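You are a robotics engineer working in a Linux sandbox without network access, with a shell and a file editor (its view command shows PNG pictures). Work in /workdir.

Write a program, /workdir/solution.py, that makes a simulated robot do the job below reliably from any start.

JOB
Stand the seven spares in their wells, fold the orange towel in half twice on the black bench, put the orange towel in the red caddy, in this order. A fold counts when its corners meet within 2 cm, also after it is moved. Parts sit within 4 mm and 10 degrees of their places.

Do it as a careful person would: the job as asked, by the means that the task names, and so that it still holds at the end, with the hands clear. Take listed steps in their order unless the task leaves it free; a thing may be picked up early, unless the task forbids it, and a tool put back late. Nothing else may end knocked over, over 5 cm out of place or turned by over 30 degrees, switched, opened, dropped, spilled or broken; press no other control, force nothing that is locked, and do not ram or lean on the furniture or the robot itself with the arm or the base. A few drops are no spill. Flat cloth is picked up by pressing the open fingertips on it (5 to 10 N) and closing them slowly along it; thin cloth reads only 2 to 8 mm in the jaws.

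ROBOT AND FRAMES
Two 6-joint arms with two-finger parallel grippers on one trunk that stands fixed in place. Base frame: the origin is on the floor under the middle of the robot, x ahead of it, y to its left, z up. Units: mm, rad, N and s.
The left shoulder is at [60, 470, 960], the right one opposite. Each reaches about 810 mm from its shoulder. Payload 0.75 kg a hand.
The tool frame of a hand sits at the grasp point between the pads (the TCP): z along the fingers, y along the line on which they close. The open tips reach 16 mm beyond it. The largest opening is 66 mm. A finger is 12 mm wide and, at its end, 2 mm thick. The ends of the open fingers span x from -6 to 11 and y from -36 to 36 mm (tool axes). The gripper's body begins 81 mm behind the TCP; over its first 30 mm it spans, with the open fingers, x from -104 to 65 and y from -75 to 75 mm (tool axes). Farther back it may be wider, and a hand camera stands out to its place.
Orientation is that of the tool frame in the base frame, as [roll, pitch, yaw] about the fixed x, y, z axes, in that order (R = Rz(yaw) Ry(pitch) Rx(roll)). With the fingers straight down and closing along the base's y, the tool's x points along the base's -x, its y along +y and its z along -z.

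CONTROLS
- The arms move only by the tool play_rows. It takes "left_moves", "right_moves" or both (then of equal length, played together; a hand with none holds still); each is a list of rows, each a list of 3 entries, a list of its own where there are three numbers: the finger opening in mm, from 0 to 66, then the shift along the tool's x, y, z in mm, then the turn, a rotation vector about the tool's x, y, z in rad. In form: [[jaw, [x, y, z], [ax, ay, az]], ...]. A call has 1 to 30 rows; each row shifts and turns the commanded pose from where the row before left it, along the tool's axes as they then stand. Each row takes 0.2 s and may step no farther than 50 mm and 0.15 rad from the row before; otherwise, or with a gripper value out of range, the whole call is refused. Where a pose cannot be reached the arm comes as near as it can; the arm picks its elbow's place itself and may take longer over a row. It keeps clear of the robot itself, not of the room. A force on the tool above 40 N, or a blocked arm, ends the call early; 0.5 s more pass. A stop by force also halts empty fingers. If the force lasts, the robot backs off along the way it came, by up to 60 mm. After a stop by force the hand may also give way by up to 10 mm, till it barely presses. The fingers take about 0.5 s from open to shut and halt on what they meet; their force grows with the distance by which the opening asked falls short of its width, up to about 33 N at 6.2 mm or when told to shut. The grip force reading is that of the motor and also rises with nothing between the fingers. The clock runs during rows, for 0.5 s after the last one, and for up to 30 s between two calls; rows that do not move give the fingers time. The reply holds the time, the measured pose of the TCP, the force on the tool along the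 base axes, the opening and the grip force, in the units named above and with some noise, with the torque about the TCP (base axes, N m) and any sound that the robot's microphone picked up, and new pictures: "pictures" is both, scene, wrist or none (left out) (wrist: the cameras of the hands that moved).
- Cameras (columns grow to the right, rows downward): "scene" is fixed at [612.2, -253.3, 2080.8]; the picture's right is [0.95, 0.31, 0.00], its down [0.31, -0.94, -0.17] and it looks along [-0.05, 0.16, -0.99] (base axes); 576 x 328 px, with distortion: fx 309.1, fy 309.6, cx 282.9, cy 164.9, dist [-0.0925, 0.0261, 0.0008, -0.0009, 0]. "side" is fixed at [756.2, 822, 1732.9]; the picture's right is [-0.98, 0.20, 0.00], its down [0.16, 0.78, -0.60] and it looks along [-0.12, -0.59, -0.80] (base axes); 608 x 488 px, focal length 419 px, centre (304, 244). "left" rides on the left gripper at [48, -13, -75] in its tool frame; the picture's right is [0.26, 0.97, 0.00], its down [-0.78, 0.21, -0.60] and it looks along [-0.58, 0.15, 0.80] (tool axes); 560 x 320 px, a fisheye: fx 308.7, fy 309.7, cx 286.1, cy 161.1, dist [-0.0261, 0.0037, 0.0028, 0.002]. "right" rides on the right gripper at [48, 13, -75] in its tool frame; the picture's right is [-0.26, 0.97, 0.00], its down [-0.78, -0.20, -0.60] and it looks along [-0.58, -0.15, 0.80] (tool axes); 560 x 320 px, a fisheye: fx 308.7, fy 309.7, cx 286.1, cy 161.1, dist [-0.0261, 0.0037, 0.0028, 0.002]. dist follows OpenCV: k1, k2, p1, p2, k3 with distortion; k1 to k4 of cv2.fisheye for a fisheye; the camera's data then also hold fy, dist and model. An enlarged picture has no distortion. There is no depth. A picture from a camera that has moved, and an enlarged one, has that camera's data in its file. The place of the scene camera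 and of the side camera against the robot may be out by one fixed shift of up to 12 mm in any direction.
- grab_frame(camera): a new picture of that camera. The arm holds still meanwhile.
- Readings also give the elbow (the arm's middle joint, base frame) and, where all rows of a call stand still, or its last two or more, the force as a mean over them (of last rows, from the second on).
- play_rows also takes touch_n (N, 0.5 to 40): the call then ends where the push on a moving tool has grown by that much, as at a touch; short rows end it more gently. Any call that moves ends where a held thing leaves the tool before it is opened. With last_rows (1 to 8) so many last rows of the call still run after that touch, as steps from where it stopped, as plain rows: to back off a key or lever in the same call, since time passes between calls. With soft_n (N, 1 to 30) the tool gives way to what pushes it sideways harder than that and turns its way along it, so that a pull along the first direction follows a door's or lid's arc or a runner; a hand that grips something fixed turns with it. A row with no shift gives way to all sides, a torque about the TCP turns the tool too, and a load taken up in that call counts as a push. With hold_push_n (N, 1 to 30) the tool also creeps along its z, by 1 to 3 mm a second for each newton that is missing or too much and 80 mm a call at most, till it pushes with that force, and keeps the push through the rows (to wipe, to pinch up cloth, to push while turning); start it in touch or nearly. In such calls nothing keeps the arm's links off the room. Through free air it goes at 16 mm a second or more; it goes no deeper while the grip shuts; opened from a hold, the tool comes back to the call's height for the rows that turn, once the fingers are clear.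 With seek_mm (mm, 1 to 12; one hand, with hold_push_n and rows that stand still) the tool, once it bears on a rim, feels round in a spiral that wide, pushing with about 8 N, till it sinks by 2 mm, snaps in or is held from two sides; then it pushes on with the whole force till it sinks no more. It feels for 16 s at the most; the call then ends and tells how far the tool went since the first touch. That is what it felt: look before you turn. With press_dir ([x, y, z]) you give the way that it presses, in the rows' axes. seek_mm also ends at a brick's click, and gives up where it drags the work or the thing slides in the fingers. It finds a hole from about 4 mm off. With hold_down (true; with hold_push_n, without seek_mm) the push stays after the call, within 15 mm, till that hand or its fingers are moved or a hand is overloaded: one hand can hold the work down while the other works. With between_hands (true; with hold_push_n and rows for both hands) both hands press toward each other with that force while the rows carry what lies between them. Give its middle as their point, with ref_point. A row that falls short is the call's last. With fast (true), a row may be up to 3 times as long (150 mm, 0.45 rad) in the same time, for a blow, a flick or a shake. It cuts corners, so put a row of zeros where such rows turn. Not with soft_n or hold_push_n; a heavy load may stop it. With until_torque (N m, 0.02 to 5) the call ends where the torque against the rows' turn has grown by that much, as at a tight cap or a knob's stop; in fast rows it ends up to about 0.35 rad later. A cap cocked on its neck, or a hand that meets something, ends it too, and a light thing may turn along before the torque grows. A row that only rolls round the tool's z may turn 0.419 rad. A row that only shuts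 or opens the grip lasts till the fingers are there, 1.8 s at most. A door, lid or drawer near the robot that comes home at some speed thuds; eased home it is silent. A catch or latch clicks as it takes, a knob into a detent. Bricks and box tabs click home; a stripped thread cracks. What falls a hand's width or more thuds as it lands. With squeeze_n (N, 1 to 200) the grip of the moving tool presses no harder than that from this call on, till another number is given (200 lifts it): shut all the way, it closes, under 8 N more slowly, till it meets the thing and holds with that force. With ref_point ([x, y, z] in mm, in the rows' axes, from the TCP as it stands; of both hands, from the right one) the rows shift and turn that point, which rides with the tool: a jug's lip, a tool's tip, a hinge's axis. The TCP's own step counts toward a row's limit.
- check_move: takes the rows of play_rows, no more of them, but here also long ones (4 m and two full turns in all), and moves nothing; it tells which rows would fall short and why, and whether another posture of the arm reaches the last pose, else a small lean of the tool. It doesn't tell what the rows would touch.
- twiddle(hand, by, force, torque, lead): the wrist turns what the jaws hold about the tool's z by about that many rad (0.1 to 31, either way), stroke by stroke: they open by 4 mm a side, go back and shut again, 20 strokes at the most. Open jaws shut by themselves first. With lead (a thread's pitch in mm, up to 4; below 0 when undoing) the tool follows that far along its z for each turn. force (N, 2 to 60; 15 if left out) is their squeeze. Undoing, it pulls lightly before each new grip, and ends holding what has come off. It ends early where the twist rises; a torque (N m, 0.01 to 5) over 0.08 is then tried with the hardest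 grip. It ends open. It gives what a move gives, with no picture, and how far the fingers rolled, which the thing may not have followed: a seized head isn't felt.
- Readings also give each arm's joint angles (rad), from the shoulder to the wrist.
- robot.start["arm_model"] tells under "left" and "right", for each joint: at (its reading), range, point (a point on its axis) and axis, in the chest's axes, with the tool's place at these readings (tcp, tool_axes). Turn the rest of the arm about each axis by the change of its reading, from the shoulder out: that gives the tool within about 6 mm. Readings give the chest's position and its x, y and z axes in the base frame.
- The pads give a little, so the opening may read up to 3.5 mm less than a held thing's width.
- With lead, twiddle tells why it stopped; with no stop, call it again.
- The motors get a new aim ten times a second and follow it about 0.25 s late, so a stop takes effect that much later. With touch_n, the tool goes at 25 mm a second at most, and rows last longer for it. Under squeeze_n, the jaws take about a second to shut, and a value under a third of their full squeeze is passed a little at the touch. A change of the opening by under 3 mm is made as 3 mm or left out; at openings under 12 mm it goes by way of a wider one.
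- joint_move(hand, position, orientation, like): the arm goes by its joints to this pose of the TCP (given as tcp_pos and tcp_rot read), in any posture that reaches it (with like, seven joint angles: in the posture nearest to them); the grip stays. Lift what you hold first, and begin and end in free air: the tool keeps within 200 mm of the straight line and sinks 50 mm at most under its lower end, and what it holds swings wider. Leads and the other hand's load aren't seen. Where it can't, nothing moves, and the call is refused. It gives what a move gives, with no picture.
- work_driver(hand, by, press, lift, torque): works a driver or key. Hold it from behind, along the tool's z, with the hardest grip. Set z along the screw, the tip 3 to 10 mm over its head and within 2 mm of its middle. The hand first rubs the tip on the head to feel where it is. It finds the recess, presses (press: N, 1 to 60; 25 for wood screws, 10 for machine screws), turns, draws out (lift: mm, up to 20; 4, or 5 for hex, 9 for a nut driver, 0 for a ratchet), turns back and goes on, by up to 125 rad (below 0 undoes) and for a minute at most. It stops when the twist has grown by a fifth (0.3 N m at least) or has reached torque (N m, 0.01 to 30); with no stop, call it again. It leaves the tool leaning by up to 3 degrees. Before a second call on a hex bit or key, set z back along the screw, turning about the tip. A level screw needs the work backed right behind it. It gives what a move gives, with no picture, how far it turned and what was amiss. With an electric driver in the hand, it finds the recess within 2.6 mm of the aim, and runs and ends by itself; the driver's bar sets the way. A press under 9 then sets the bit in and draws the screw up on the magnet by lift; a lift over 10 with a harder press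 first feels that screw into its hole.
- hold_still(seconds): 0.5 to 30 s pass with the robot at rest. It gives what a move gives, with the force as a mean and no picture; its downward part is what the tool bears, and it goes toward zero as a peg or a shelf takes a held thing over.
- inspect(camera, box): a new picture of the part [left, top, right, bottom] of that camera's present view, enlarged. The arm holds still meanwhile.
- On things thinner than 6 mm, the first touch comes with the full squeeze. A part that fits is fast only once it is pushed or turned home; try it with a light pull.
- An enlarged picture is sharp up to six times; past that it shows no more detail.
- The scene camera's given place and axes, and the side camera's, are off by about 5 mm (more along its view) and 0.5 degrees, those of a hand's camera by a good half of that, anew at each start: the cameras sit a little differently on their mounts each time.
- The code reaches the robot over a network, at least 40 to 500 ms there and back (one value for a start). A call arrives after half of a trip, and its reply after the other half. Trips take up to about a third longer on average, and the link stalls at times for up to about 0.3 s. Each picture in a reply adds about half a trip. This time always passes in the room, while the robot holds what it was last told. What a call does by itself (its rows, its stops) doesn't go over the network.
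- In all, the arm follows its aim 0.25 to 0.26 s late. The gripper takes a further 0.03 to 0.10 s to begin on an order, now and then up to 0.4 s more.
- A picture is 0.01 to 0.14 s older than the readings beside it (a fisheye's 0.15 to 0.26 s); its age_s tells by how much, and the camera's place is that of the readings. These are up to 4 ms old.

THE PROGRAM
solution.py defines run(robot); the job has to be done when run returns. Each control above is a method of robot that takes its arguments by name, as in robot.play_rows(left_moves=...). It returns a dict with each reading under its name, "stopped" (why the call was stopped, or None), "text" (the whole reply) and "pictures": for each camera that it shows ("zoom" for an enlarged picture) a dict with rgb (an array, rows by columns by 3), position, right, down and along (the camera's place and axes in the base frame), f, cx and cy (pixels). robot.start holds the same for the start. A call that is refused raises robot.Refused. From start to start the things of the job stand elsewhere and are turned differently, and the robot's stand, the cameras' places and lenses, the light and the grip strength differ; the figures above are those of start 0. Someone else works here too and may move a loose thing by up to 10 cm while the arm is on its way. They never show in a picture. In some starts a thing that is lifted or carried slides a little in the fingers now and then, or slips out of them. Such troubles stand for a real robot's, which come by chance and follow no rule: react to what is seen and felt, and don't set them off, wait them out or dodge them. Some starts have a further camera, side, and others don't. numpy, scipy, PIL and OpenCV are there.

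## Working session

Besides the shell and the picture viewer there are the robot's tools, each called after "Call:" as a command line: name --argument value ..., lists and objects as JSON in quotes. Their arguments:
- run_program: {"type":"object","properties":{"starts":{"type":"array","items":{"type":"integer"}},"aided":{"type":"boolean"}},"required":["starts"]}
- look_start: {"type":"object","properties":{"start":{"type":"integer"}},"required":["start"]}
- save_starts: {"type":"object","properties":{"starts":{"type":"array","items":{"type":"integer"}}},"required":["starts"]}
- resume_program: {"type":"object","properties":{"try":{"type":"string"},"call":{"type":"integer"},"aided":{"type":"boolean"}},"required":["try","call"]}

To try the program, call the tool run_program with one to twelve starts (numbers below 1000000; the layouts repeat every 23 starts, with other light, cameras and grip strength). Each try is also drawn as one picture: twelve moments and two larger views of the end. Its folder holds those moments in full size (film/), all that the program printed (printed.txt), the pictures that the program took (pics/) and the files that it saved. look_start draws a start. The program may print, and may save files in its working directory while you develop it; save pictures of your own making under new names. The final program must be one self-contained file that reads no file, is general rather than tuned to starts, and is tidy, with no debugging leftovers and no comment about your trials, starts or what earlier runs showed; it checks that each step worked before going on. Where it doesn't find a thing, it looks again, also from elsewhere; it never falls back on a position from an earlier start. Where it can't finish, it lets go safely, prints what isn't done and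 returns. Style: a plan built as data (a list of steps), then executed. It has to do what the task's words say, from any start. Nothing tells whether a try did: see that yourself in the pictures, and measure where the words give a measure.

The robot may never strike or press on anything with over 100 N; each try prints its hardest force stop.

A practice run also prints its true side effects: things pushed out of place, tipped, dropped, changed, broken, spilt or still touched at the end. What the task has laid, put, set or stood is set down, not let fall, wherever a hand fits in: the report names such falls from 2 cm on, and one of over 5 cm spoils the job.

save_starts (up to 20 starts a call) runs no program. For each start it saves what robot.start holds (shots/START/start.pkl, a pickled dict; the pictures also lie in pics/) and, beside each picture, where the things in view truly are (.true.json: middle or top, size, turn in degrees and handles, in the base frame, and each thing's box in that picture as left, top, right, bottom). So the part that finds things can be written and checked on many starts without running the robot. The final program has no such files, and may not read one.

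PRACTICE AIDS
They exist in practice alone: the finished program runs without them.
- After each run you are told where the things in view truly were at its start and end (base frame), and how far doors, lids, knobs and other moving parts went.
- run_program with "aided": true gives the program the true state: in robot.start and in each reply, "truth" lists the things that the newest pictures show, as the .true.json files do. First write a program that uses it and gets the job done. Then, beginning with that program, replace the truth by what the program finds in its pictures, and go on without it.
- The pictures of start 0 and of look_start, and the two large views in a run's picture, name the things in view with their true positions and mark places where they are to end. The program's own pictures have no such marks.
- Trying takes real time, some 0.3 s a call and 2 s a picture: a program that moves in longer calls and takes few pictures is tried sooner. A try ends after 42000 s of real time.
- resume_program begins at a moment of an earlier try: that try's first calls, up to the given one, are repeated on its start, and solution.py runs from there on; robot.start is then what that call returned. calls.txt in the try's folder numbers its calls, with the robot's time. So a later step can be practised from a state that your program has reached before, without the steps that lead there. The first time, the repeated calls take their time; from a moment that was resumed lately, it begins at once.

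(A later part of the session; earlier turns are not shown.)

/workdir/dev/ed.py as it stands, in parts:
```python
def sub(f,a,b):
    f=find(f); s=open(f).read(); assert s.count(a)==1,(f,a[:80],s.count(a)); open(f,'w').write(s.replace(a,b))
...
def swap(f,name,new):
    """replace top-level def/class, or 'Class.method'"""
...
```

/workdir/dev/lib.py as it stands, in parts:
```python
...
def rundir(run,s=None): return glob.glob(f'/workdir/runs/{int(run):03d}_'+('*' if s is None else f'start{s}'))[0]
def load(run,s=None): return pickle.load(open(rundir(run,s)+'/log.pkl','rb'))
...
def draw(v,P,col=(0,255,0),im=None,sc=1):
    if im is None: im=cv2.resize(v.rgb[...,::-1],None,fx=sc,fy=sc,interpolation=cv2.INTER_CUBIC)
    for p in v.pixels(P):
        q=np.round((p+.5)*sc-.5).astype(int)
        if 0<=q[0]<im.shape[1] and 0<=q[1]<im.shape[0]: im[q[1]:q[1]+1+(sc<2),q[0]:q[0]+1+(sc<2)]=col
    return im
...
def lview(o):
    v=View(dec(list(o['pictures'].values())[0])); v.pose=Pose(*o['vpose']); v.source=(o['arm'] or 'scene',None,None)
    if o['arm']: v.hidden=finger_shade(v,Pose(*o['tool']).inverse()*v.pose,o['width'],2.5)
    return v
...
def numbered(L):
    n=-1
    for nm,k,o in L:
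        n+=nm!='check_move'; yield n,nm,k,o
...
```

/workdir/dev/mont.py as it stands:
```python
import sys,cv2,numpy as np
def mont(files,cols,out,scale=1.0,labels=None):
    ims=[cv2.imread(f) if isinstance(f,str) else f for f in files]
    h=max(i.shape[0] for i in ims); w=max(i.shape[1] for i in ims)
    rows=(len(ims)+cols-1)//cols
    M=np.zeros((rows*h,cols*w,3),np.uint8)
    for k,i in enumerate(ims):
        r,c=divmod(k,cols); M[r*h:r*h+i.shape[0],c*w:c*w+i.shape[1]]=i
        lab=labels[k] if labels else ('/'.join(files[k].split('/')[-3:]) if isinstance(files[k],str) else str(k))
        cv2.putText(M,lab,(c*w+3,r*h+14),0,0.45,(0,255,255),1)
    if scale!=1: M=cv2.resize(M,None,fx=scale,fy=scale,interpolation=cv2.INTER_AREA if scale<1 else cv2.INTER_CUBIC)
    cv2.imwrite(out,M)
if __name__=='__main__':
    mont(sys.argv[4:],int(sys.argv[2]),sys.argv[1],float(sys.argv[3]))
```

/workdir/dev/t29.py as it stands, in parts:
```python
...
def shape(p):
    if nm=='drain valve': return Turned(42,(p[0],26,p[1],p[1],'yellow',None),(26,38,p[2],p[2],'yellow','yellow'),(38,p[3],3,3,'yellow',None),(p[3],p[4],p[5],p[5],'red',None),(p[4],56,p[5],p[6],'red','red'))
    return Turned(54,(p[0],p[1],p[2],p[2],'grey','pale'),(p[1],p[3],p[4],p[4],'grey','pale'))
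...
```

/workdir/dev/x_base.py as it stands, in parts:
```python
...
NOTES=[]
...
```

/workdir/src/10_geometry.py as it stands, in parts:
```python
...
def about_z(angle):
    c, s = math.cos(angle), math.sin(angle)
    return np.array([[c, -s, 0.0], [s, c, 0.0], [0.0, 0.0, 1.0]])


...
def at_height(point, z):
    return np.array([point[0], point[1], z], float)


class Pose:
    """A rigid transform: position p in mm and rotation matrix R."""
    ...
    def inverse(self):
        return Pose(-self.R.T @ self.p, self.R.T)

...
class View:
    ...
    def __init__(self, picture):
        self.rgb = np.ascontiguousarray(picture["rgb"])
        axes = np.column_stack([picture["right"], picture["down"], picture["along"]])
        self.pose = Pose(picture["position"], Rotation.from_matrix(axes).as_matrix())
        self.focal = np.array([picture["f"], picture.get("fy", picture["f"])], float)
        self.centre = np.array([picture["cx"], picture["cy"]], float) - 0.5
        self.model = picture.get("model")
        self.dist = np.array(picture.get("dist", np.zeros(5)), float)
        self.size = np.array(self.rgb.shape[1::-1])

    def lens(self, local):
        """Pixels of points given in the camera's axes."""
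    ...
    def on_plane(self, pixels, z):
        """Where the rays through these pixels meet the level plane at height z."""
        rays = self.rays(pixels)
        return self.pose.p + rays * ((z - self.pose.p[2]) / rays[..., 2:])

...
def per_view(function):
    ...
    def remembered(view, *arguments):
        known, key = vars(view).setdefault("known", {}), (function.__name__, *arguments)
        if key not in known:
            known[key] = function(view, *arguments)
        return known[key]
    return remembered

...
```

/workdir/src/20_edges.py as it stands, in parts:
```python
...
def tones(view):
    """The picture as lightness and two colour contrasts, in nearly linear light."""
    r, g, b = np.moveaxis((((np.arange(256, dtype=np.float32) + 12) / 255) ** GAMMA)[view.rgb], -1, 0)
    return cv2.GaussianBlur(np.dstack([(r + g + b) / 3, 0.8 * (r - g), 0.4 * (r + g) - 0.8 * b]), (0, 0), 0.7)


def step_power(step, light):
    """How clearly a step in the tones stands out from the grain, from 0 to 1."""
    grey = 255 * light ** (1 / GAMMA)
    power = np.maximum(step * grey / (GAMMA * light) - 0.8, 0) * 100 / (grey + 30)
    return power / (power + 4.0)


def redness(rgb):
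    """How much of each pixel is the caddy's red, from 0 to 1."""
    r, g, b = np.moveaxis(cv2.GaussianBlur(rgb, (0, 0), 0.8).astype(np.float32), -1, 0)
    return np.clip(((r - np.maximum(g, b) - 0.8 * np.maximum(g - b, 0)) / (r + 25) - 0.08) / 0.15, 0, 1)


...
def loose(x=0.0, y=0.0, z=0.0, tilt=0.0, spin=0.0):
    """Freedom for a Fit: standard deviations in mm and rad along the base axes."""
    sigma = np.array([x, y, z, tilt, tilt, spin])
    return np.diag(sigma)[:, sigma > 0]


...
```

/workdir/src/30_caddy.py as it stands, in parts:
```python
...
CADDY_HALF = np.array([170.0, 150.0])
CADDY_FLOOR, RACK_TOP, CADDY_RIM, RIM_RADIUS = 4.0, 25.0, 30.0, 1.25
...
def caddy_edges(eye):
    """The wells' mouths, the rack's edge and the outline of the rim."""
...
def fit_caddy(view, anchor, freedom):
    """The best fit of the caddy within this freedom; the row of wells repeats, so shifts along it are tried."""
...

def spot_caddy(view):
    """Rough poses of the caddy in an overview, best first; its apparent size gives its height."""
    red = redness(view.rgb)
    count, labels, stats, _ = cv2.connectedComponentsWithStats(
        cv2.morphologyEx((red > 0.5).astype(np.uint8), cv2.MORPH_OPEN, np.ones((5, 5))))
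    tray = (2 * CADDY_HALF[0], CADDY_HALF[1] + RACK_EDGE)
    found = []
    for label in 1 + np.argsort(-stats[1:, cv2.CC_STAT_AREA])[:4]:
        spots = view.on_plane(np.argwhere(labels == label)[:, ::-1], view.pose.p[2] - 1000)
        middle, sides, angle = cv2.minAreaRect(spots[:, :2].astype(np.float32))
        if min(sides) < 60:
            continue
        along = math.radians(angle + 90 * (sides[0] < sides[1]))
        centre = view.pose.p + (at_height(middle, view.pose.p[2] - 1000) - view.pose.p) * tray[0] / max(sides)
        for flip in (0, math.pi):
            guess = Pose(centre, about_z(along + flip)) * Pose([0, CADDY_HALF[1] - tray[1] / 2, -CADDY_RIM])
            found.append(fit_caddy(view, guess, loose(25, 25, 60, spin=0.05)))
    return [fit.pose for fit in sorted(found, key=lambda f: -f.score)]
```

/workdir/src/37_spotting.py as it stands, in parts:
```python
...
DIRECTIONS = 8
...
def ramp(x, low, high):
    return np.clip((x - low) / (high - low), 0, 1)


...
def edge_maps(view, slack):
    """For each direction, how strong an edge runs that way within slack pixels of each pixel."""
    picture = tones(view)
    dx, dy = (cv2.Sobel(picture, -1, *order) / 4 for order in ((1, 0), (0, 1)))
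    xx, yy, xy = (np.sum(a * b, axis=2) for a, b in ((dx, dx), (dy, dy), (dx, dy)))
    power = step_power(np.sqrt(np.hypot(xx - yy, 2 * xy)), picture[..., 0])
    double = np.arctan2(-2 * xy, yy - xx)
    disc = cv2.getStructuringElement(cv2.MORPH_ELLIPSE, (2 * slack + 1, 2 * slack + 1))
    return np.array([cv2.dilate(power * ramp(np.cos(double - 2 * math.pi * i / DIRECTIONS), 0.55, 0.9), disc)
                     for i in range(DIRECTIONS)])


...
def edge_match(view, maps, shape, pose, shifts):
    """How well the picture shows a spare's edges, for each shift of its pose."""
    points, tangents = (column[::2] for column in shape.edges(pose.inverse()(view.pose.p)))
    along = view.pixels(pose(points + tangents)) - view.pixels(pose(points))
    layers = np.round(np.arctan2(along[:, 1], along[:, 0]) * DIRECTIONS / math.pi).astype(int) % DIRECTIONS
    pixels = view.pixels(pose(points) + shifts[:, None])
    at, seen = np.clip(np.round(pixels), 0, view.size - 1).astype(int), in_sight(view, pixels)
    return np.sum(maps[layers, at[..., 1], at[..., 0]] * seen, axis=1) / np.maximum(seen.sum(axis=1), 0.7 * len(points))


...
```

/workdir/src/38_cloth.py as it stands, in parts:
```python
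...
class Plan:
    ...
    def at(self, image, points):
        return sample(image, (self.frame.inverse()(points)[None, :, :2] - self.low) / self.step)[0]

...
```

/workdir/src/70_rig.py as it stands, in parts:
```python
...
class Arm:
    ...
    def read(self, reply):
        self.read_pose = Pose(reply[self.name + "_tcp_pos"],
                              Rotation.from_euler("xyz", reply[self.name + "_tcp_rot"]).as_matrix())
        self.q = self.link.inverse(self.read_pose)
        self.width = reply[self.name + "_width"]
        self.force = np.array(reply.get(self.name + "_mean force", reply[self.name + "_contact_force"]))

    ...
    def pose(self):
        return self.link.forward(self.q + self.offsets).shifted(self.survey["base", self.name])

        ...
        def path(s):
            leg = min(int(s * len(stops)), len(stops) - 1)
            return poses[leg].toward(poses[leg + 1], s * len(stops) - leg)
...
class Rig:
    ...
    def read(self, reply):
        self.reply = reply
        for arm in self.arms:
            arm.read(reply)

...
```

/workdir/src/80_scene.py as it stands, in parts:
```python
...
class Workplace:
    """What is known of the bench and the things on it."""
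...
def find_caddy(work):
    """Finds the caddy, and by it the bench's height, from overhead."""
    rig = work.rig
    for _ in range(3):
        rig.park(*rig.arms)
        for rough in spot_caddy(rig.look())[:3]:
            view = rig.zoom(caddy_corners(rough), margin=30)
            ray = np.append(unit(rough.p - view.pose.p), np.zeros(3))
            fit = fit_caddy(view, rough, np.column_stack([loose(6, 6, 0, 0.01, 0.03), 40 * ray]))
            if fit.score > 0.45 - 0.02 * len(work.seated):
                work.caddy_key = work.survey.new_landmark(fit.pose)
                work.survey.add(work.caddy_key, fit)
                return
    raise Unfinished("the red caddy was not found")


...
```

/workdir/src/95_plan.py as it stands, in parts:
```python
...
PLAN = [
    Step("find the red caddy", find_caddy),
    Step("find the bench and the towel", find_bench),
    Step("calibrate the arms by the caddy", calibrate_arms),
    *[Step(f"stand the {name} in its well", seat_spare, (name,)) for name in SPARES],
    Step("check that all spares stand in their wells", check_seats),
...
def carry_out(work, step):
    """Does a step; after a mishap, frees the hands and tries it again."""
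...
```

```bash
cd /workdir && cat src/84_hops.py src/86_handling.py
```

```text
# ---------------------------------------------------------------- planning how to carry a spare

FINGER_GAP = 8.0
STAND = np.array([130.0, 200.0, -125.0])  # the front, side and top of the robot's stand, from a shoulder
Hop = collections.namedtuple("Hop", "cost arm name grasp start goal")


def obstacles(work, but=None):
    """Points on the caddy and on the spares."""
    rack = [(x, y, RACK_TOP) for x in np.arange(-165, 166, 7.5) for y in np.arange(RACK_EDGE, CADDY_HALF[1], 7.5)]
    corners = np.column_stack([CORNER_SIGNS * CADDY_HALF, np.full(4, CADDY_RIM)])
    rim = [line_edge(corners[i - 1], corners[i], 6)[0] for i in range(4)]
    things = [pose(SPARES[name].spots[0]) for name, pose in work.spares.items() if name != but]
    return np.concatenate([work.caddy(np.concatenate([rack, *rim]))] + things)


def clearance(work, arm, tool, boxes, points):
    """How far a hand at this pose stays from the points, the bench, the towel's wrinkles and the robot's stand."""
    corners = tool(box_corners(boxes))
    stand = np.max((corners - arm.link.shoulder) * [1, np.sign(arm.link.shoulder[1]), 1] - STAND, axis=1)
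    near = np.all((points > corners.min(axis=0) - 25) & (points < corners.max(axis=0) + 25), axis=1)
    height = corners[:, 2].min() - work.bench
    if height < 30 and work.towel.depth(corners[corners[:, 2] < work.bench + height + 5]).max() > -10:
        height = max(height - 10, min(height - 5, -2))
    return min(box_gap(boxes, tool.inverse()(points[near])), stand.min(), height + 3)


def width_in(shape, grasp):
    """How wide the spare is where the fingers pass it."""
    if not shape.round:
        return 2 * float(np.abs(grasp.R[:2, 1]) @ shape.half)
    return 2 * max(max(band[2:4]) for band in shape.bands if band[1] > grasp.p[2] - 17)


def jaw_for(shape, grasp):
    return min(OPEN, width_in(shape, grasp) + 2 * FINGER_GAP)


def awkwardness(work, arm, tool, boxes, points):
    """The cost of working at this pose; infinite where the arm can't take it or the hand doesn't fit."""
    if abs(tool.R[2, 1]) > 0.3 or tool.R[2, 2] > -0.1 or arm.ease(tool) < 0:
        return np.inf
    ease, spin = arm.ease(tool, arm.raised(tool, 90)), arm.polar(tool)[5]
    room = clearance(work, arm, tool, boxes, points) if ease >= 0 and abs(spin) < 2.4 else 0
    lean = math.acos(min(-tool.R[2, 2], 1)) + 2 * abs(tool.R[2, 1])
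    return np.inf if room < 1 else 10 * max(0.12 - ease, 0) + 0.2 * spin ** 2 + 8 / min(room, 20) + lean * (1.5 * lean + 0.5)


def twins(shape, pose, any_turn=False):
    """The poses, turned about its own axis, in which a spare looks the same."""
    count = 24 if shape.round or any_turn else 4 if shape.half[0] == shape.half[1] else 2
    return [pose * Pose(R=about_z(2 * math.pi * i / count)) for i in range(count)]


def grasps(work, shape, pose):
    """Ways to hold a spare that rests at this pose, as poses of the tool in the spare's axes, each with a cost."""
    upright = pose.R[2, 2] > 0.8
    pitches = range(0, 81, 10) if upright else range(-170, 181, 10)
    sides = [0] if shape.round else [side * 90 + skew for side in range(len(set(shape.half))) for skew in (0, -20, 20)]
    holds = [(shape.grip_height if upright else shape.height * (0.6 + 0.25 * pose.R[2, 2]), 0, 0.0)]
    holds += [(shape.height - 8, 0, 2.0), (shape.height - 8, 9, 4.0)] if upright else [
        (holds[0][0], 8, 0.5), (holds[0][0], 12, 2.5), (shape.grip_height, 8, 0.5)]
    for (height, short, cost), pitch, side in itertools.product(holds, np.radians(pitches), np.radians(sides)):
        grasp = Pose(UP * height, hand_axes(side, level(side) * pitch)) * Pose(-UP * short)
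        yield grasp, cost + 10 * abs(wrap(side, math.pi / 2))


def plan_hop(work, name, goals, arms=None):
    """The easiest way to take a spare to one of these poses, or None."""
    shape, points, best = SPARES[name], obstacles(work, name), None
    starts = twins(shape, work.spares[name])
    for arm, (grasp, cost) in itertools.product(arms or work.arms, grasps(work, shape, work.spares[name])):
        boxes, ends = hand_boxes(jaw_for(shape, grasp)), []
        for poses in (starts, goals):
            if cost < (best.cost if best else np.inf):
                costs = [awkwardness(work, arm, pose * grasp, boxes, points) for pose in poses]
                cost += min(costs)
                ends.append(poses[int(np.argmin(costs))])
        if cost < (best.cost if best else np.inf):
            best = Hop(cost, arm, name, grasp, *ends)
    return best


def free_spot(work, name, arms, radius):
    """A flat place to put a spare down, clear of the others and about this far from each of these arms."""
    places = places_in_reach(work, 8.0)
    on_towel = work.towel.depth(places)
    cost = np.max([np.abs(arm.radius(places) - radius) for arm in arms], axis=0) / 70
    cost += 6 * ramp(work.top.depth(places), 80, 20) + 6 * ramp(np.abs(on_towel), 42, 26)
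    cost += 8 * ramp(Outline.rectangle(work.caddy, 2 * CADDY_HALF).depth(places), -90, -30)
    cost[on_towel > 0] += 5 * work.roughness(places[on_towel > 0])
    for other, pose in work.spares.items():
        cost += 6 * (other != name) * ramp(np.linalg.norm(places - SPARES[other].middle(pose), axis=1), 150, 50)
    for spot in work.bad_spots:
        cost += 2 * ramp(np.linalg.norm(places - spot, axis=1), 60, 20)
    return Pose(places[np.argmin(cost)])


def next_hop(work, name):
    """The next carry on a spare's way to its well: into it, to where both arms reach, or to a handier stance."""
    shape, pose, arms = SPARES[name], work.spares[name], work.arms
    upright = pose.R[2, 2] > 0.8
    direct = plan_hop(work, name, twins(shape, seat_of(work.caddy, name))) if upright else None
    relay = free_spot(work, name, arms, 560 if len(arms) > 1 else 470)
    if direct and (direct.cost < 6 or length(relay.p - pose.p) < 60):
        return direct
    hop = plan_hop(work, name, twins(shape, relay, any_turn=True) if shape.round else handy_turns(work, shape, relay))
    for arm in arms:
        hop = hop or direct or plan_hop(work, name, twins(shape, free_spot(work, name, [arm], 450), True), [arm])
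    for arm in arms:
        spot = free_spot(work, name, [arm], 430)
        spot = spot * Pose(R=about_z(heading(arm.outward(spot.p))))
        lying = [spot * Pose(R=about_z(angle)) * rest for angle in np.arange(6) * math.pi / 3
                 for rest in shape.stances["lying"]]
        hop = hop or (None if upright else plan_hop(work, name, sum((twins(shape, goal) for goal in lying), []), [arm]))
    return hop


def handy_turns(work, shape, spot):
    """A carton's poses on a spot with a side about square to the arm that serves the rack."""
    bearing = heading(rack_arm(work).outward(spot.p))
    return [spot * Pose(R=about_z(bearing + quarter * math.pi / 2 + skew)) for quarter in range(4) for skew in (0, -0.2, 0.2)]


def rack_arm(work):
    return min(work.arms, key=lambda arm: arm.radius(work.caddy.p))


# ---------------------------------------------------------------- handling the spares

OVER_ALL = 135.0  # height of the grasp point at which the fingertips pass over any spare


def nearest_twin(shape, pose, like):
    """Of the poses in which the spare looks the same, the one turned most like another."""
    if shape.round:
        local = pose.R.T @ like.R
        return pose * Pose(R=about_z(math.atan2(local[1, 0] - local[0, 1], local[0, 0] + local[1, 1])))
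    return max(twins(shape, pose), key=lambda twin: np.trace(twin.R.T @ like.R))


def travel(work, arm, tool):
    """Takes the hand over everything in its way to a pose, so high that a held spare could slide without touching."""
    rig, boxes, start = work.rig, hand_boxes(arm.width), arm.goal
    rig.park(*[other for other in rig.arms if other is not arm])
    points, lowest, sweeps = obstacles(work, work.held and work.hop.name), work.bench + OVER_ALL, [(boxes, 0, 20)]
    if work.held:
        shape, lowest = SPARES[work.hop.name], min(start.p[2], tool.p[2])
        load, slide = work.held(shape.spots[0]), shape.top(start * work.held) - start.p[2] + 16
        sweeps.append((np.array([[load.min(axis=0), load.max(axis=0)]]), slide, 6))
    for height in lowest + np.arange(0, 200, 8):
        ends = [arm.raised(end, max(height - end.p[2], 0)) for end in (start, tool)]
        poses = [arm.from_polar(polar) for polar in np.linspace(arm.polar(ends[0]), arm.polar(ends[1]), 30)]
        if all(clearance(work, arm, pose.shifted(-UP * drop), body, points) > room
               for body, drop, room in sweeps for pose in poses):
            break
    speed, sinks = 110.0 if work.held else 200.0, ends[1].p[2] > tool.p[2] + 3
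    if ends[0].p[2] > start.p[2] + 3:
        rig.line(arm, ends[0], speed, rest=0)
    rig.swing(arm, ends[1] if sinks else tool, speed, rest=0 if sinks else 2)
    if sinks:
        rig.line(arm, tool, 0.7 * speed, rest=2)


def rise(work, arm):
    """Lifts a hand clear of everything on the bench."""
    if arm.pose.p[2] < work.bench + OVER_ALL - 10:
        work.rig.line(arm, arm.raised(arm.pose, work.bench + OVER_ALL - arm.pose.p[2]), 100.0)


def viewpoint(work, arm, tool, target):
    """A pose above all spares, turned about like the tool, from which the hand's camera sees the target well."""
    boxes, points = hand_boxes(OPEN), obstacles(work)
    facing = heading(np.cross(tool.R[:, 1], UP))
    pitch = np.clip(math.asin(tool.R[:, 2] @ level(facing)), -0.4, 0.4)
    for facing, pitch in ((facing, pitch), (facing, pitch - 0.25), (heading(arm.outward(target)), 0.0),
                          (heading(arm.outward(target)), 0.55)):
        R = hand_axes(facing, level(facing) * pitch)
        camera, sight = R @ (arm.mount.p * [1, 0, 1]), R @ [-0.4, 0, 1]
        pose = Pose(target - camera + sight * (work.bench + OVER_ALL + camera[2] - target[2]) / sight[2], R)
        if arm.ease(pose) > 0 and clearance(work, arm, pose, boxes, points) > 10:
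            break
    return pose


def sight_spare(work, arm, name, reach):
    """Looks with the hand's camera for a spare round the place where it is expected; returns its fit or None."""
    pose = work.spares[name]
    best = recognise(work, work.rig.look(arm), name, places_near(work, SPARES[name].middle(work.spares[name]), reach))
    tag(what="sight", name=name, fit=best and (best.pose.p, best.pose.R))
    note("sight", name, best and (best.likeness, best.share, work.spares[name].minus(pose) * [1, 1, 1, 57, 57, 57]))
    return best


def check_hold(work, view):
    """Finds how the spare sits in the fingers, in which it may have slid, and marks what it hides of the picture."""
    tool, shape, plain = work.hop.arm.pose, SPARES[work.hop.name], without_caddy(work, view)

    def slid(slide, tilt):
        anchor = (tool * Pose(R=turn([0, tilt, 0])) * work.held).shifted(-UP * slide)
        freedom = carried(anchor.p - tool.p) @ in_axes(tool.R) @ np.diag([2.0, 1.5, 1.5, 0.015, 0.035, 0.03])
        return fit_spare(plain, shape, anchor, freedom)

    fits = [slid(slide, tilt) for slide in (0, 6, 12, 19, 26, 33, -6, -12) for tilt in (0, -0.12, 0.12)]
    if not likeliest(fits, 0.3):
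        fits += [slid(slide, tilt) for slide in (0, 7) for tilt in np.arange(-1.5, 1.6, 0.15)]
    best = likeliest(fits, max(1.3 * fits[0].likeness + 0.02, LIKELY)) or fits[0]
    note("hold", fits.index(best), best.likeness, best.share, (tool.inverse() * best.pose).minus(work.held) * [1, 1, 1, 57, 57, 57])
    tag(what="held", name=work.hop.name, fit=(best.pose.p, best.pose.R))
    if best.likeness > LIKELY:
        work.held = tool.inverse() * best.pose
    hide_behind(view, shape, best.pose)


def sight_grasp(work):
    """Looks at the spare that is to be taken and returns the hand's pose for that."""
    _, arm, name, grasp, start, _ = work.hop
    if not sight_spare(work, arm, name, 24):
        give_up_place(work, name, f"the {name} isn't where it was seen")
    tool = work.spares[name] * grasp
    if length(tool.minus(start * grasp) * [1, 1, 1, 50, 50, 50]) > 20 or arm.ease(tool) < -0.06:
        raise Mishap(f"the {name} lies otherwise than it seemed")
    return tool


def just_over(work, tool):
    """The pose over a grasp at which the fingertips clear the spare."""
    name = work.hop.name
    return work.hop.arm.raised(tool, SPARES[name].top(work.spares[name]) + 28 - tool.p[2])


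def pick_up(work, hop):
    """Looks at the spare from close by, takes it and lifts it a little."""
    rig, arm, name, shape = work.rig, hop.arm, hop.name, SPARES[hop.name]
    work.hop, work.spares[name], arm.jaw = hop, hop.start, jaw_for(shape, hop.grasp)
    travel(work, arm, viewpoint(work, arm, hop.start * hop.grasp, shape.middle(hop.start)))
    tool = sight_grasp(work)
    travel(work, arm, just_over(work, tool))
    if tool.R[2, 0] > -0.25:
        tool = sight_grasp(work)
    rig.follow({arm: arm.swing_to(just_over(work, tool), tool)}, 60.0)
    rig.settle({arm: tool}, 2.0, 2)
    note("at", arm.pose.minus(tool) * [1, 1, 1, 57, 57, 57])
    work.handled.add(name)
    rig.grip([arm], 0.0, squeeze_n=25 if shape.round else 14)
    note("shut", arm.width, rig.reply[arm.name + "_grasp_force"], arm.pose.minus(tool) * [1, 1, 1, 57, 57, 57])
    if not 2 < arm.width < width_in(shape, hop.grasp) + 4:
        give_up_place(work, name, f"the fingers missed the {name}")
    grasp = work.spares[name].inverse() * arm.pose
    square = Pose(R=about_z(0 if shape.round else -wrap(heading(grasp.R[:, 1]), math.pi / 2)))
    work.held, arm.least_width = (square * grasp).inverse(), min(0.5 * arm.width, 12)
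    work.held.p[1] -= work.held(UP * grasp.p[2])[1]
    rig.line(arm, arm.raised(tool, 32), 80.0, rest=2)
    check_hold(work, rig.look(arm))


def let_go(work):
    """Opens the fingers round a spare that rests, and lifts them clear of it."""
    rig, arm, name, shape = work.rig, work.hop.arm, work.hop.name, SPARES[work.hop.name]
    work.spares[name], work.held, tool = arm.pose * work.held, None, arm.pose
    rig.grip([arm], jaw_for(shape, work.hop.grasp), 2)
    rig.line(arm, just_over(work, tool), 70.0, rest=0)
    travel(work, arm, viewpoint(work, arm, tool, shape.middle(work.spares[name])))


def misplacement(work, place):
    """How far the held spare is from this pose."""
    return (work.hop.arm.pose * work.held).minus(place)


def carry_over(work, place, height):
    """Takes the held spare to this height over a place and looks whether it can be put there as it is held."""
    arm, name = work.hop.arm, work.hop.name
    travel(work, arm, arm.raised(place * work.held.inverse(), height))
    view = work.rig.look(arm)
    check_hold(work, view)
    tool = place * work.held.inverse()
    if arm.ease(tool) < -0.06 or clearance(work, arm, tool, hand_boxes(arm.width), obstacles(work, name)) < -4:
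        raise Mishap(f"the {name} slid in the fingers")
    return view


def steer(work, place, height, speed):
    """Moves the held spare to a height over a place."""
    arm = work.hop.arm
    foot = (arm.goal * work.held).nudged(-misplacement(work, place)).shifted(UP * height)
    work.rig.line(arm, foot * work.held.inverse(), speed, rest=2)
    note("steer", height, misplacement(work, place) * [1, 1, 1, 57, 57, 57], arm.force)


def inch(work, aside, drop):
    """Lowers the held spare and swings its foot aside from the wrist, whose joints stick least."""
    arm, goal = work.hop.arm, work.hop.arm.goal
    wrist = Pose(goal(-UP * arm.link.hand))
    lever = goal(work.held.p) - wrist.p
    swing = np.cross(UP, aside) / lever[2]
    pose = wrist * Pose(R=turn(swing)) * wrist.inverse() * goal
    work.rig.line(arm, pose.shifted(-UP * (drop + np.cross(swing, lever)[2])), 30.0, rest=0, touching=True)


def feel_in(work, place):
    """Lowers the held spare in small steps, keeping it over a well; tells whether its foot passed the rim."""
    arm, free = work.hop.arm, work.hop.arm.force[2]
    for step in range(14):
        error = misplacement(work, place)[:3]
        note("inch", error, arm.force)
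        if error[2] < WELL_DEPTH - 5:
            return True
        if arm.force[2] > free + 5:
            return False
        aligned = length(error[:2]) < 0.7 + 0.1 * step or abs(error[2] - WELL_DEPTH - 1) > 3.5
        inch(work, -0.8 * at_height(error, 0) * (error[2] > WELL_DEPTH - 2), 2.5 * aligned)
    return False


def set_down(work, place):
    """Carries the held spare to a free place and lets it go once it bears."""
    rig, arm, name = work.rig, work.hop.arm, work.hop.name
    carry_over(work, place, 30)
    steer(work, place, 6, 50.0)
    rig.press(arm, 2.5, 7)
    note("down", misplacement(work, place) * [1, 1, 1, 57, 57, 57], arm.force)
    let_go(work)
    fit = sight_spare(work, arm, name, 70)
    if not fit or abs(fit.pose.R[2, 2] - place.R[2, 2]) > 0.5:
        work.bad_spots.append(place.p)


def sight_well(work, view, near):
    """The held spare's pose in its well, as this picture shows the rack."""
    fit = Fit(view, caddy_edges, work.caddy, work.survey.freedom(view, work.caddy.p, work.caddy_key, loose(1, 1, 0.5)))
    tag(caddy=(fit.pose.p, fit.pose.R))
    note("well", fit.score, fit.share, fit.strain, fit.pose(well_mouth(work.hop.name)) - work.caddy(well_mouth(work.hop.name)))
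    if fit.score < 0.2:
        raise Mishap("the caddy isn't where it was seen")
    return nearest_twin(SPARES[work.hop.name], seat_of(fit.pose, work.hop.name), near)


def insert(work):
    """Carries the held spare to its well, feels it in and lets it go once it stands on the well's floor."""
    rig, arm, name = work.rig, work.hop.arm, work.hop.name
    place = sight_well(work, carry_over(work, work.hop.goal, WELL_DEPTH + 26), work.hop.goal)
    for attempt in range(12):
        steer(work, place, WELL_DEPTH + 8, 40.0)
        view = rig.look(arm)
        check_hold(work, view)
        place = sight_well(work, view, place)
        if feel_in(work, place.shifted(0.7 * math.sqrt(max(attempt - 1, 0)) * level(2.4 * attempt))):
            inch(work, np.zeros(3), misplacement(work, place)[2] - 8)
            rig.press(arm, 3, 7)
            if misplacement(work, place)[2] > 3:
                check_hold(work, rig.look(arm))
            note("in", attempt, misplacement(work, place) * [1, 1, 1, 57, 57, 57], arm.force)
            if misplacement(work, place)[2] < 7:
                let_go(work)
                confirm_seat(work, rig.look(arm), name)
                return
        rig.line(arm, arm.pose.shifted(UP * (WELL_DEPTH + 18 - misplacement(work, place)[2])), 50.0)
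    raise Mishap(f"the {name} didn't go into its well")


def confirm_seat(work, view, name):
    """Notes whether a picture shows the spare upright and all the way down in its well."""
    seat = seat_of(work.caddy, name)
    for other in work.seated - {name}:
        if length(work.spares[other].p - view.pose.p) < length(seat.p - view.pose.p):
            hide_behind(view, SPARES[other], work.spares[other])
    fit, *proud = [fit_spare(view, SPARES[name].in_well(), seat.shifted(UP * height), loose(1.5, 1.5, 1.5, 0.025, 0.04), 0.25)
                   for height in (0, 14, WELL_DEPTH)]
    good = likeliest([fit, *proud], 1.1 * LIKELY) is fit and fit.strain < 4.5
    tag(what="seat", name=name, fit=(fit.pose.p, fit.pose.R))
    note("seat", name, good, fit.likeness, fit.share, fit.strain, fit.pose.minus(seat) * [1, 1, 1, 57, 57, 57])
    if good:
        work.seated.add(name)
        work.spares[name] = seat
    else:
        work.seated.discard(name)
    return good


def inspect_seat(work, name):
    """Looks from close by whether a spare stands in its well."""
    arm, target = rack_arm(work), SPARES[name].middle(seat_of(work.caddy, name))
    arm.jaw, across_row = OPEN, heading(arm.outward(target) + 2 * work.caddy.R[:, 1])
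    travel(work, arm, viewpoint(work, arm, Pose(R=hand_axes(across_row)), target))
    return confirm_seat(work, work.rig.look(arm), name)


def free_hands(work):
    """Puts a held spare down, opens the hands and lifts them clear."""
    if work.held and work.hop.arm.least_width:
        _, arm, name, _, start, _ = work.hop
        spot, boxes, points = free_spot(work, name, [arm], 450), hand_boxes(OPEN), obstacles(work, name)
        place = Pose(spot.p + start.p - on_surfaces(work, start.p), start.R)
        turned = [place.nudged(np.append(np.zeros(5), angle)) for angle in np.radians(range(0, 360, 15))]
        set_down(work, min(turned, key=lambda pose: awkwardness(work, arm, pose * work.held.inverse(), boxes, points)))
    work.held = None
    for arm in work.arms:
        if arm.jaw < arm.width + 3:
            work.rig.grip([arm], min(max(arm.width + 2 * FINGER_GAP, 30), OPEN), 2)
        rise(work, arm)


def seat_spare(work, name):
    """Brings a spare to its well, by as many carries as that takes; a neighbour that is in the way goes first."""
    for _ in range(8):
        if name in work.seated:
            return
        take_stock(work)
        seat = seat_of(work.caddy, name)
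        if name in work.handled and length(work.spares.get(name, seat).p - seat.p) < 30 and inspect_seat(work, name):
            return
        if name not in work.spares:
            search_from_hands(work, name)
        apart = {other: length(pose.p - work.spares[name].p) for other, pose in work.spares.items()}
        queue = [other for other in sorted(apart, key=apart.get) if apart[other] < 150 and other not in work.seated]
        hop = next(filter(None, (next_hop(work, other) for other in queue)), None)
        if not hop:
            give_up_place(work, name, f"no hand can get at the {name}")
        note("HOP", hop.name, hop.arm.name, hop.cost, hop.start, hop.goal, hop.grasp)
        pick_up(work, hop)
        if length(hop.goal.p - seat_of(work.caddy, hop.name).p) < 1:
            insert(work)
        else:
            set_down(work, hop.goal)
    raise Mishap(f"the {name} isn't in its well yet")


def check_seats(work):
    """Looks at each well, and seats a spare again that doesn't stand in it."""
    check_caddy(work)
    for name in SPARES:
        if not inspect_seat(work, name):
            seat_spare(work, name)
```

```bash
cd /workdir && cat dev/lib.py dev/sm.py dev/ed.py n.sh m.sh dev/sh2.py; ls dev | tr '\n' ' '; ls shots | tr '\n' ' '
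```

```text
import glob,pickle,json,sys,os
sys.path.insert(0,'/workdir/dev')
for _f in sorted(glob.glob('/workdir/src/*.py')): exec(compile(open(_f).read(),_f,'exec'))
from mont import mont
np.set_printoptions(precision=2,suppress=True,linewidth=170)
def dec(p):
    p=dict(p)
    if p['rgb'].ndim<3: p['rgb']=cv2.imdecode(p['rgb'],1)[...,::-1]
    return p
def rundir(run,s=None): return glob.glob(f'/workdir/runs/{int(run):03d}_'+('*' if s is None else f'start{s}'))[0]
def load(run,s=None): return pickle.load(open(rundir(run,s)+'/log.pkl','rb'))
def wr(n,rgb): cv2.imwrite('/workdir/view/'+n,np.ascontiguousarray(rgb[...,::-1]) if rgb.ndim==3 else rgb)
def rpose(d,h): return Pose(d[h+'_tcp_pos'],Rotation.from_euler('xyz',d[h+'_tcp_rot']).as_matrix())
def truths(L):
    T={}
    for n,k,o in L[:6]:
        for t in o.get('truth',[]): T.setdefault(t['name']+('T' if 'top' in t else ''),t)
    return T
def tcaddy(T):
    c=T['red caddyT']; return Pose(c['top'],about_z(np.radians(c['yaw']+90)))*Pose([0,36,-4])
def draw(v,P,col=(0,255,0),im=None,sc=1):
    if im is None: im=cv2.resize(v.rgb[...,::-1],None,fx=sc,fy=sc,interpolation=cv2.INTER_CUBIC)
    for p in v.pixels(P):
        q=np.round((p+.5)*sc-.5).astype(int)
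        if 0<=q[0]<im.shape[1] and 0<=q[1]<im.shape[0]: im[q[1]:q[1]+1+(sc<2),q[0]:q[0]+1+(sc<2)]=col
    return im
def note(*a): print(*a)
TN={'grease pot':'grease pot','descaler bottle':'small descaler bottle','thermostat carton':'yellow thermostat carton','drain valve':'drain valve','anode rod':'anode rod','sealant stick':'sealant stick','lamp carton':'blue lamp carton'}
def tspare(T,n):
    t=T[TN[n]]; return Pose(t['centre'][:2]+[t['foot_top_z'][0]],about_z(np.radians(t['yaw']+90)))
def lview(o):
    v=View(dec(list(o['pictures'].values())[0])); v.pose=Pose(*o['vpose']); v.source=(o['arm'] or 'scene',None,None)
    if o['arm']: v.hidden=finger_shade(v,Pose(*o['tool']).inverse()*v.pose,o['width'],2.5)
    return v
def shot(s):
    T={}
    for c in('scene','side','left','right'):
        f=f'/workdir/shots/{s}/pics/000_{c}.true.json'
        if os.path.exists(f):
            for t in json.load(open(f))['things']: T.setdefault(t['name']+('T' if 'top' in t else ''),t)
    return pickle.load(open(f'/workdir/shots/{s}/start.pkl','rb')),T
D26=[23,25,26,28,30,31,33,35,36,38]
def otruth(o): return {t['name']+('T' if 'top' in t else ''):t for t in o.get('truth',[])}
def gauge(L):
    """true frame -> program's frame, by the caddy"""
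    C=[o for n,k,o in L if 'caddy' in o][0]['caddy']; T=truths(L); t=tcaddy(T); return Pose(C[0]-t.p)
def starts(run): return sorted(int(d.split('start')[-1]) for d in glob.glob(f'/workdir/runs/{int(run):03d}_*'))
def numbered(L):
    n=-1
    for nm,k,o in L:
        n+=nm!='check_move'; yield n,nm,k,o
def crop(v,P,size=160,im=None,pad=50):
    px=v.pixels(P); w=int(min(np.ptp(px,axis=0).max()+pad,400))
    return cv2.resize(cv2.getRectSubPix(v.rgb[...,::-1].copy() if im is None else im,(w,w),tuple(map(float,np.clip((px.max(0)+px.min(0))/2,0,v.size-1)))),(size,size),interpolation=cv2.INTER_AREA)
def mosaics(L):
    grp=[]
    for n,nm,k,o in numbered(L+[('end',{},{})]):
        if nm=='inspect' and k['camera']=='scene' and o.get('what') in(None,'tile') and o.get('bench'): grp.append(o)
        elif grp:
            T={}
            for g in grp: T.update(otruth(g))
            yield n-1,grp,T; grp=[]
def disc(c,r,step):
    g=np.arange(-r,r+.1,step); return c+np.array([(x,y,0) for x in g for y in g if x*x+y*y<=r*r])
def stance_of(t): return 'standing' if t['tilt']<20 else 'lying' if 70<t['tilt']<110 else 'upside down' if t['tilt']>160 else None
from lib import *
# summary of a batch
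run=int(sys.argv[1])
for s in starts(run):
    d=rundir(run,s); N=open(d+'/notes.txt').read().split('\n'); out=[]; last=None; g=[]
    for l in N:
        if ' TRUE ' in l: v=list(map(int,l.split('gaps (')[1][:-1].split())); last=max(v[:2]) if max(v)>300 else max(v)
        if ' STEP ' in l: step=l
        if 'CHECKPOINT' in l and 'towel' in step and 'find' not in step: g.append('%s@%s'%(last,l.split()[2]))
        if 'MISHAP' in l or 'UNFINI' in l or 'Error' in l: out.append(re.sub(r'MISHAP |stand the | in its well|the ','',l)[:90])
    print(s,'L%d'%(s%23),' '.join(g),'|','; '.join(out[:int(sys.argv[2]) if sys.argv[2:] else 6]),len(out))
def sub(f,a,b):
    f=find(f); s=open(f).read(); assert s.count(a)==1,(f,a[:80],s.count(a)); open(f,'w').write(s.replace(a,b))
def find(f):
    import glob
    return f if '/' in f else glob.glob('/workdir/src/'+f+'*')[0]
def swap(f,name,new):
    """replace top-level def/class, or 'Class.method'"""
    import ast
    f=find(f); s=open(f).read(); body=ast.parse(s).body
    for part in name.split('.'):
        node=[n for n in body if getattr(n,'name',None)==part][0]; body=node.body
    L=s.split('\n'); a=min([node.lineno]+[d.lineno for d in node.decorator_list])-1; b=node.end_lineno
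    if not new:
        while b<len(L)-1 and not L[b].strip(): b+=1
    open(f,'w').write('\n'.join(L[:a]+(new.rstrip('\n').lstrip('\n').split('\n') if new else [])+L[b:]))
#!/bin/bash
d=$(ls -d /workdir/runs/${1:-}* | tail -1); echo $d; sed 's/  */ /g' $d/notes.txt | cut -c1-${2:-170}; tail -3 $d/printed.txt | cut -c1-200
rm -f /workdir/view/a.png; b=$(basename $d); cd /workdir/dev; python3 show.py ${b%%_*} ${b##*start}
#!/bin/bash
# m.sh N pattern : notes of the last N runs
for d in $(ls -d /workdir/runs/* | tail -$1); do echo "== $(basename $d)"; sed 's/  */ /g' $d/notes.txt | grep -E "${2:-.}" | cut -c1-${3:-150}; done
from lib import *
# sh2.py N i j k ... : of the last N runs (or run:start list), the shown pictures with these indices
ds=sorted(glob.glob('/workdir/runs/*'))[-int(sys.argv[1]):] if ':' not in sys.argv[1] else [rundir(*x.split(':')) for x in sys.argv[1].split(',')]
idx=list(map(int,sys.argv[2:])); ims=[];lab=[]
for d in ds:
    P=[(n,o) for n,nm,k,o in numbered(pickle.load(open(d+'/log.pkl','rb'))) if o.get('what')=='show']
    for i in idx:
        n,o=P[min(i,len(P)-1)]; im=dec(list(o['pictures'].values())[0])['rgb'][...,::-1]; f=min(360/im.shape[1],240/im.shape[0]); ims.append(cv2.resize(im,None,fx=f,fy=f,interpolation=cv2.INTER_AREA)); lab.append(f'{d[14:]} {n}')
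mont(ims,len(idx),'/workdir/view/a.png',labels=lab)
cal.pkl cal2.pkl cal3.pkl counter dry.py e.py ed.py fits.py kin0.py lib.py mont.py sh2.py show.py sm.py sum.py t.py t1.py t10.py t11.py t12.py t13.py t14.py t15.py t16.py t2.py t20.py t21.py t22.py t23.py t24.py t25.py t26.py t27.py t28.py t29.py t3.py t30.py t31.py t32.py t33.py t34.py t35.py t36.py t4.py t5.py t6.py t7.py t7b.py t8.py t9.py x1.py x2.py x3.py x4.py x5.py x6.py x7.py x8.py x9.py x_base.py x_towel.py y1.py y2.py 0 1 10 100 101 102 103 104 105 106 107 108 109 11 110 111 112 113 114 115 116 117 118 119 12 13 14 15 16 17 18 19 2 20 21 22 23 24 25 26 27 28 29 3 30 31 32 33 34 35 36 37 38 39 4 5 6 7 8 9 
```

```bash
cd /workdir/dev && python3 - <<'EOF'
from ed import *
sub('10','''        self.size = np.array(self.rgb.shape[1::-1])
''','''        self.size = np.array(self.rgb.shape[1::-1])
        self.known = {}
''')
sub('10','''        known, key = vars(view).setdefault("known", {}), (function.__name__, *arguments)
        if key not in known:
            known[key] = function(view, *arguments)
        return known[key]
''','''        key = (function.__name__, *arguments)
        if key not in view.known:
            view.known[key] = function(view, *arguments)
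        return view.known[key]
''')
sub('37','''    """For each direction, how strong an edge runs that way within slack pixels of each pixel."""
    picture = tones(view)
    dx, dy = (cv2.Sobel(picture, -1, *order) / 4 for order in ((1, 0), (0, 1)))
    xx, yy, xy = (np.sum(a * b, axis=2) for a, b in ((dx, dx), (dy, dy), (dx, dy)))
    power = step_power(np.sqrt(np.hypot(xx - yy, 2 * xy)), picture[..., 0])
    double = np.arctan2(-2 * xy, yy - xx)
    disc = cv2.getStructuringElement(cv2.MORPH_ELLIPSE, (2 * slack + 1, 2 * slack + 1))
    return np.array([cv2.dilate(power * ramp(np.cos(double - 2 * math.pi * i / DIRECTIONS), 0.55, 0.9), disc)
                     for i in range(DIRECTIONS)])
''','''    """For each direction, how strong an edge runs that way within slack pixels of each pixel, from 0 to 255."""
    squares = sum((cv2.Sobel(tone, -1, 0, 1) - 1j * cv2.Sobel(tone, -1, 1, 0)) ** 2 for tone in cv2.split(tones(view)))
    power, double = step_power(np.sqrt(np.abs(squares)) / 4, tones(view)[..., 0]), np.angle(squares)
    disc = cv2.getStructuringElement(cv2.MORPH_ELLIPSE, (2 * slack + 1, 2 * slack + 1))
    maps = (power * ramp(np.cos(double - 2 * math.pi * i / DIRECTIONS), 0.55, 0.9) for i in range(DIRECTIONS))
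    return np.array([cv2.dilate(cv2.convertScaleAbs(strength, alpha=255), disc) for strength in maps])
''')
sub('37','''    return np.sum(maps[layers, at[..., 1], at[..., 0]] * seen, axis=1) / np.maximum(seen.sum(axis=1), 0.7 * len(points))
''','''    strengths = maps[layers, at[..., 1], at[..., 0]] / 255
    return np.sum(strengths * seen, axis=1) / np.maximum(seen.sum(axis=1), 0.7 * len(points))
''')
s=open('sm.py').read().replace("d=rundir(run,s); N=","d=rundir(run,s)\n    if not os.path.exists(d+'/notes.txt'): print(s,'NO NOTES'); continue\n    N="); open('sm.py','w').write(s)
EOF
python3 rp.py 46 128 70 2>&1 | tail -12 | cut -c1-130
```

```text
63 (321, 321) 14.8 ('found', 'anode rod', (0.6677309010023665, <lib.Pose object at 0x7f6244d5d190>))
63 (321, 321) 14.8 ('found', 'sealant stick', (0.6370477489492957, <lib.Pose object at 0x7f6244d5f950>))
63 (321, 321) 14.8 ('found', 'descaler bottle', (0.5710820945702908, <lib.Pose object at 0x7f6244d31a90>))
63 (321, 321) 14.8 ('found', 'thermostat carton', (0.5686542784987856, <lib.Pose object at 0x7f6244d66750>))
63 (321, 321) 14.8 ('found', 'lamp carton', (0.561091885207223, <lib.Pose object at 0x7f6244d44d70>))
63 (321, 321) 14.8 ('found', 'drain valve', (0.45040172207300017, <lib.Pose object at 0x7f6244d37590>))
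63 (321, 321) 14.8 ('found', 'grease pot', (0.41271422028482774, <lib.Pose object at 0x7f6244d30e90>))
63 (321, 199) 15.9 ('HOP', 'grease pot', 'left', np.float64(1.776068153426831), <lib.Pose object at 0x7f6244d
65 (321, 199) 15.9 ('sight', 'grease pot', (0.6630562901204599, 1.0, array([-0.65, -1.91,  0.14,  0.32, -0.29
69 (321, 199) 16.0 ('at', array([ 0.41, -1.87, -0.55, -0.19,  0.04, -0.03]))
70 (321, 199) 16.0 ('shut', 41.1, 23.0, array([-0.28,  0.34, -0.03,  0.14,  0.04,  0.54]))
done (321, 199)
```

```bash
cd /workdir/dev && cat > t.py <<'EOF'
from lib import *
ims=[]
L=load(46,128)
for n,nm,k,o in numbered(L):
    if n in(10,22) and o['pictures']:
        v=lview(o); ims+=[v.rgb[...,::-1],cv2.cvtColor((redness(v.rgb)*255).astype(np.uint8),cv2.COLOR_GRAY2BGR)]
L=load(46,131)
for n,nm,k,o in numbered(L):
    if n in(2,3) and o['pictures']:
        v=lview(o); ims+=[v.rgb[...,::-1],cv2.cvtColor((redness(v.rgb)*255).astype(np.uint8),cv2.COLOR_GRAY2BGR)]
ims=[cv2.resize(i,None,fx=min(500/i.shape[1],290/i.shape[0]),fy=min(500/i.shape[1],290/i.shape[0])) for i in ims]
mont(ims,2,'/workdir/view/a.png')
EOF
python3 t.py
```

```text
(no output)
```

View /workdir/view/a.png

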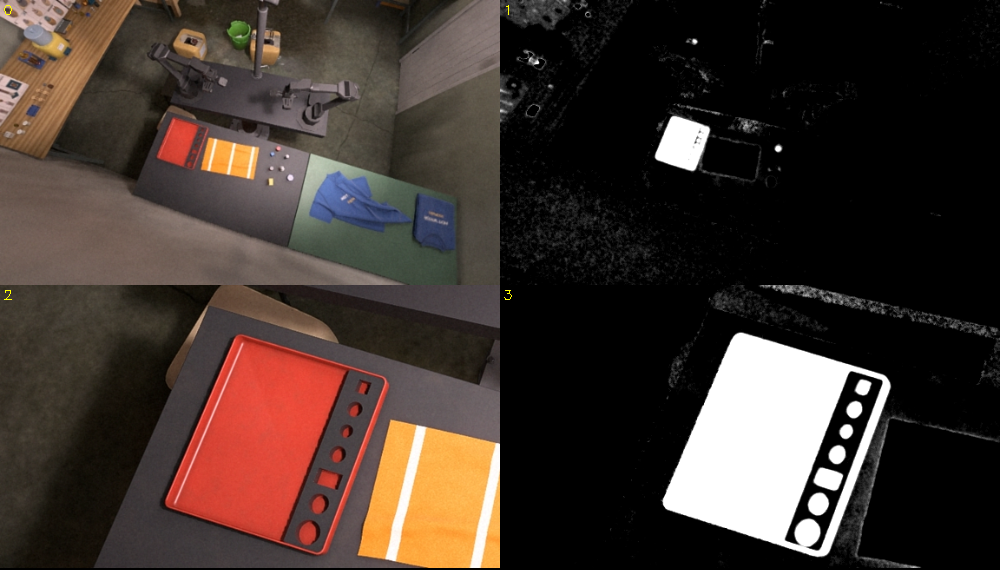

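```bash
cd /workdir/dev && python3 - <<'EOF'
from ed import *
swap('30','spot_caddy','''
def spot_caddy(view):
    """Rough poses of the caddy in an overview, best first; its apparent size gives its height."""
    _, labels, stats, _ = cv2.connectedComponentsWithStats(
        cv2.morphologyEx((redness(view.rgb) > 0.5).astype(np.uint8), cv2.MORPH_OPEN, np.ones((5, 5))))
    found = []
    for label in 1 + np.argsort(-stats[1:, cv2.CC_STAT_AREA])[:4]:
        spots = view.on_plane(np.argwhere(labels == label)[:, ::-1], view.pose.p[2] - 1000)
        middle, sides, angle = cv2.minAreaRect(spots[:, :2].astype(np.float32))
        if min(sides) < 60:
            continue
        along, scale = math.radians(angle + 90 * (sides[0] < sides[1])), 2 * CADDY_HALF[0] / max(sides)
        centre = view.pose.p + (at_height(middle, view.pose.p[2] - 1000) - view.pose.p) * scale
        for flip in (0, math.pi):
            guess = Pose(centre, about_z(along + flip)) * Pose([0, CADDY_HALF[1] - scale * min(sides) / 2, -CADDY_RIM])
            found.append(fit_caddy(view, guess, loose(25, 25, 60, spin=0.05)))
    return [fit.pose for fit in sorted(found, key=lambda f: -f.score)]
''')
EOF
cat > t.py <<'EOF'
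from rp import *
import lib
ims=[]
r=Replay(load(46,128)[:60],30); w=Workplace(r)
old=lib.fit_caddy
def fc(v,a,f):
    fit=old(v,a,f)
    if r.i in(10,14,22):
        e=lambda p:p(caddy_edges(p.inverse()(v.pose.p))[0])
        im=draw(v,e(a),(255,255,0)); draw(v,e(fit.pose),im=im); ims.extend([im,cv2.cvtColor((redness(v.rgb)*255).astype(np.uint8),cv2.COLOR_GRAY2BGR)])
    return fit
lib.fit_caddy=fc; lib.note=lambda *a:None
try:
    for st in PLAN: carry_out(w,st)
except (Done,AssertionError): pass
ims=[cv2.resize(i,None,fx=min(500/i.shape[1],290/i.shape[0]),fy=min(500/i.shape[1],290/i.shape[0])) for i in ims]
mont(ims,2,'/workdir/view/a.png')
EOF
python3 t.py
```

```text
(no output)
```

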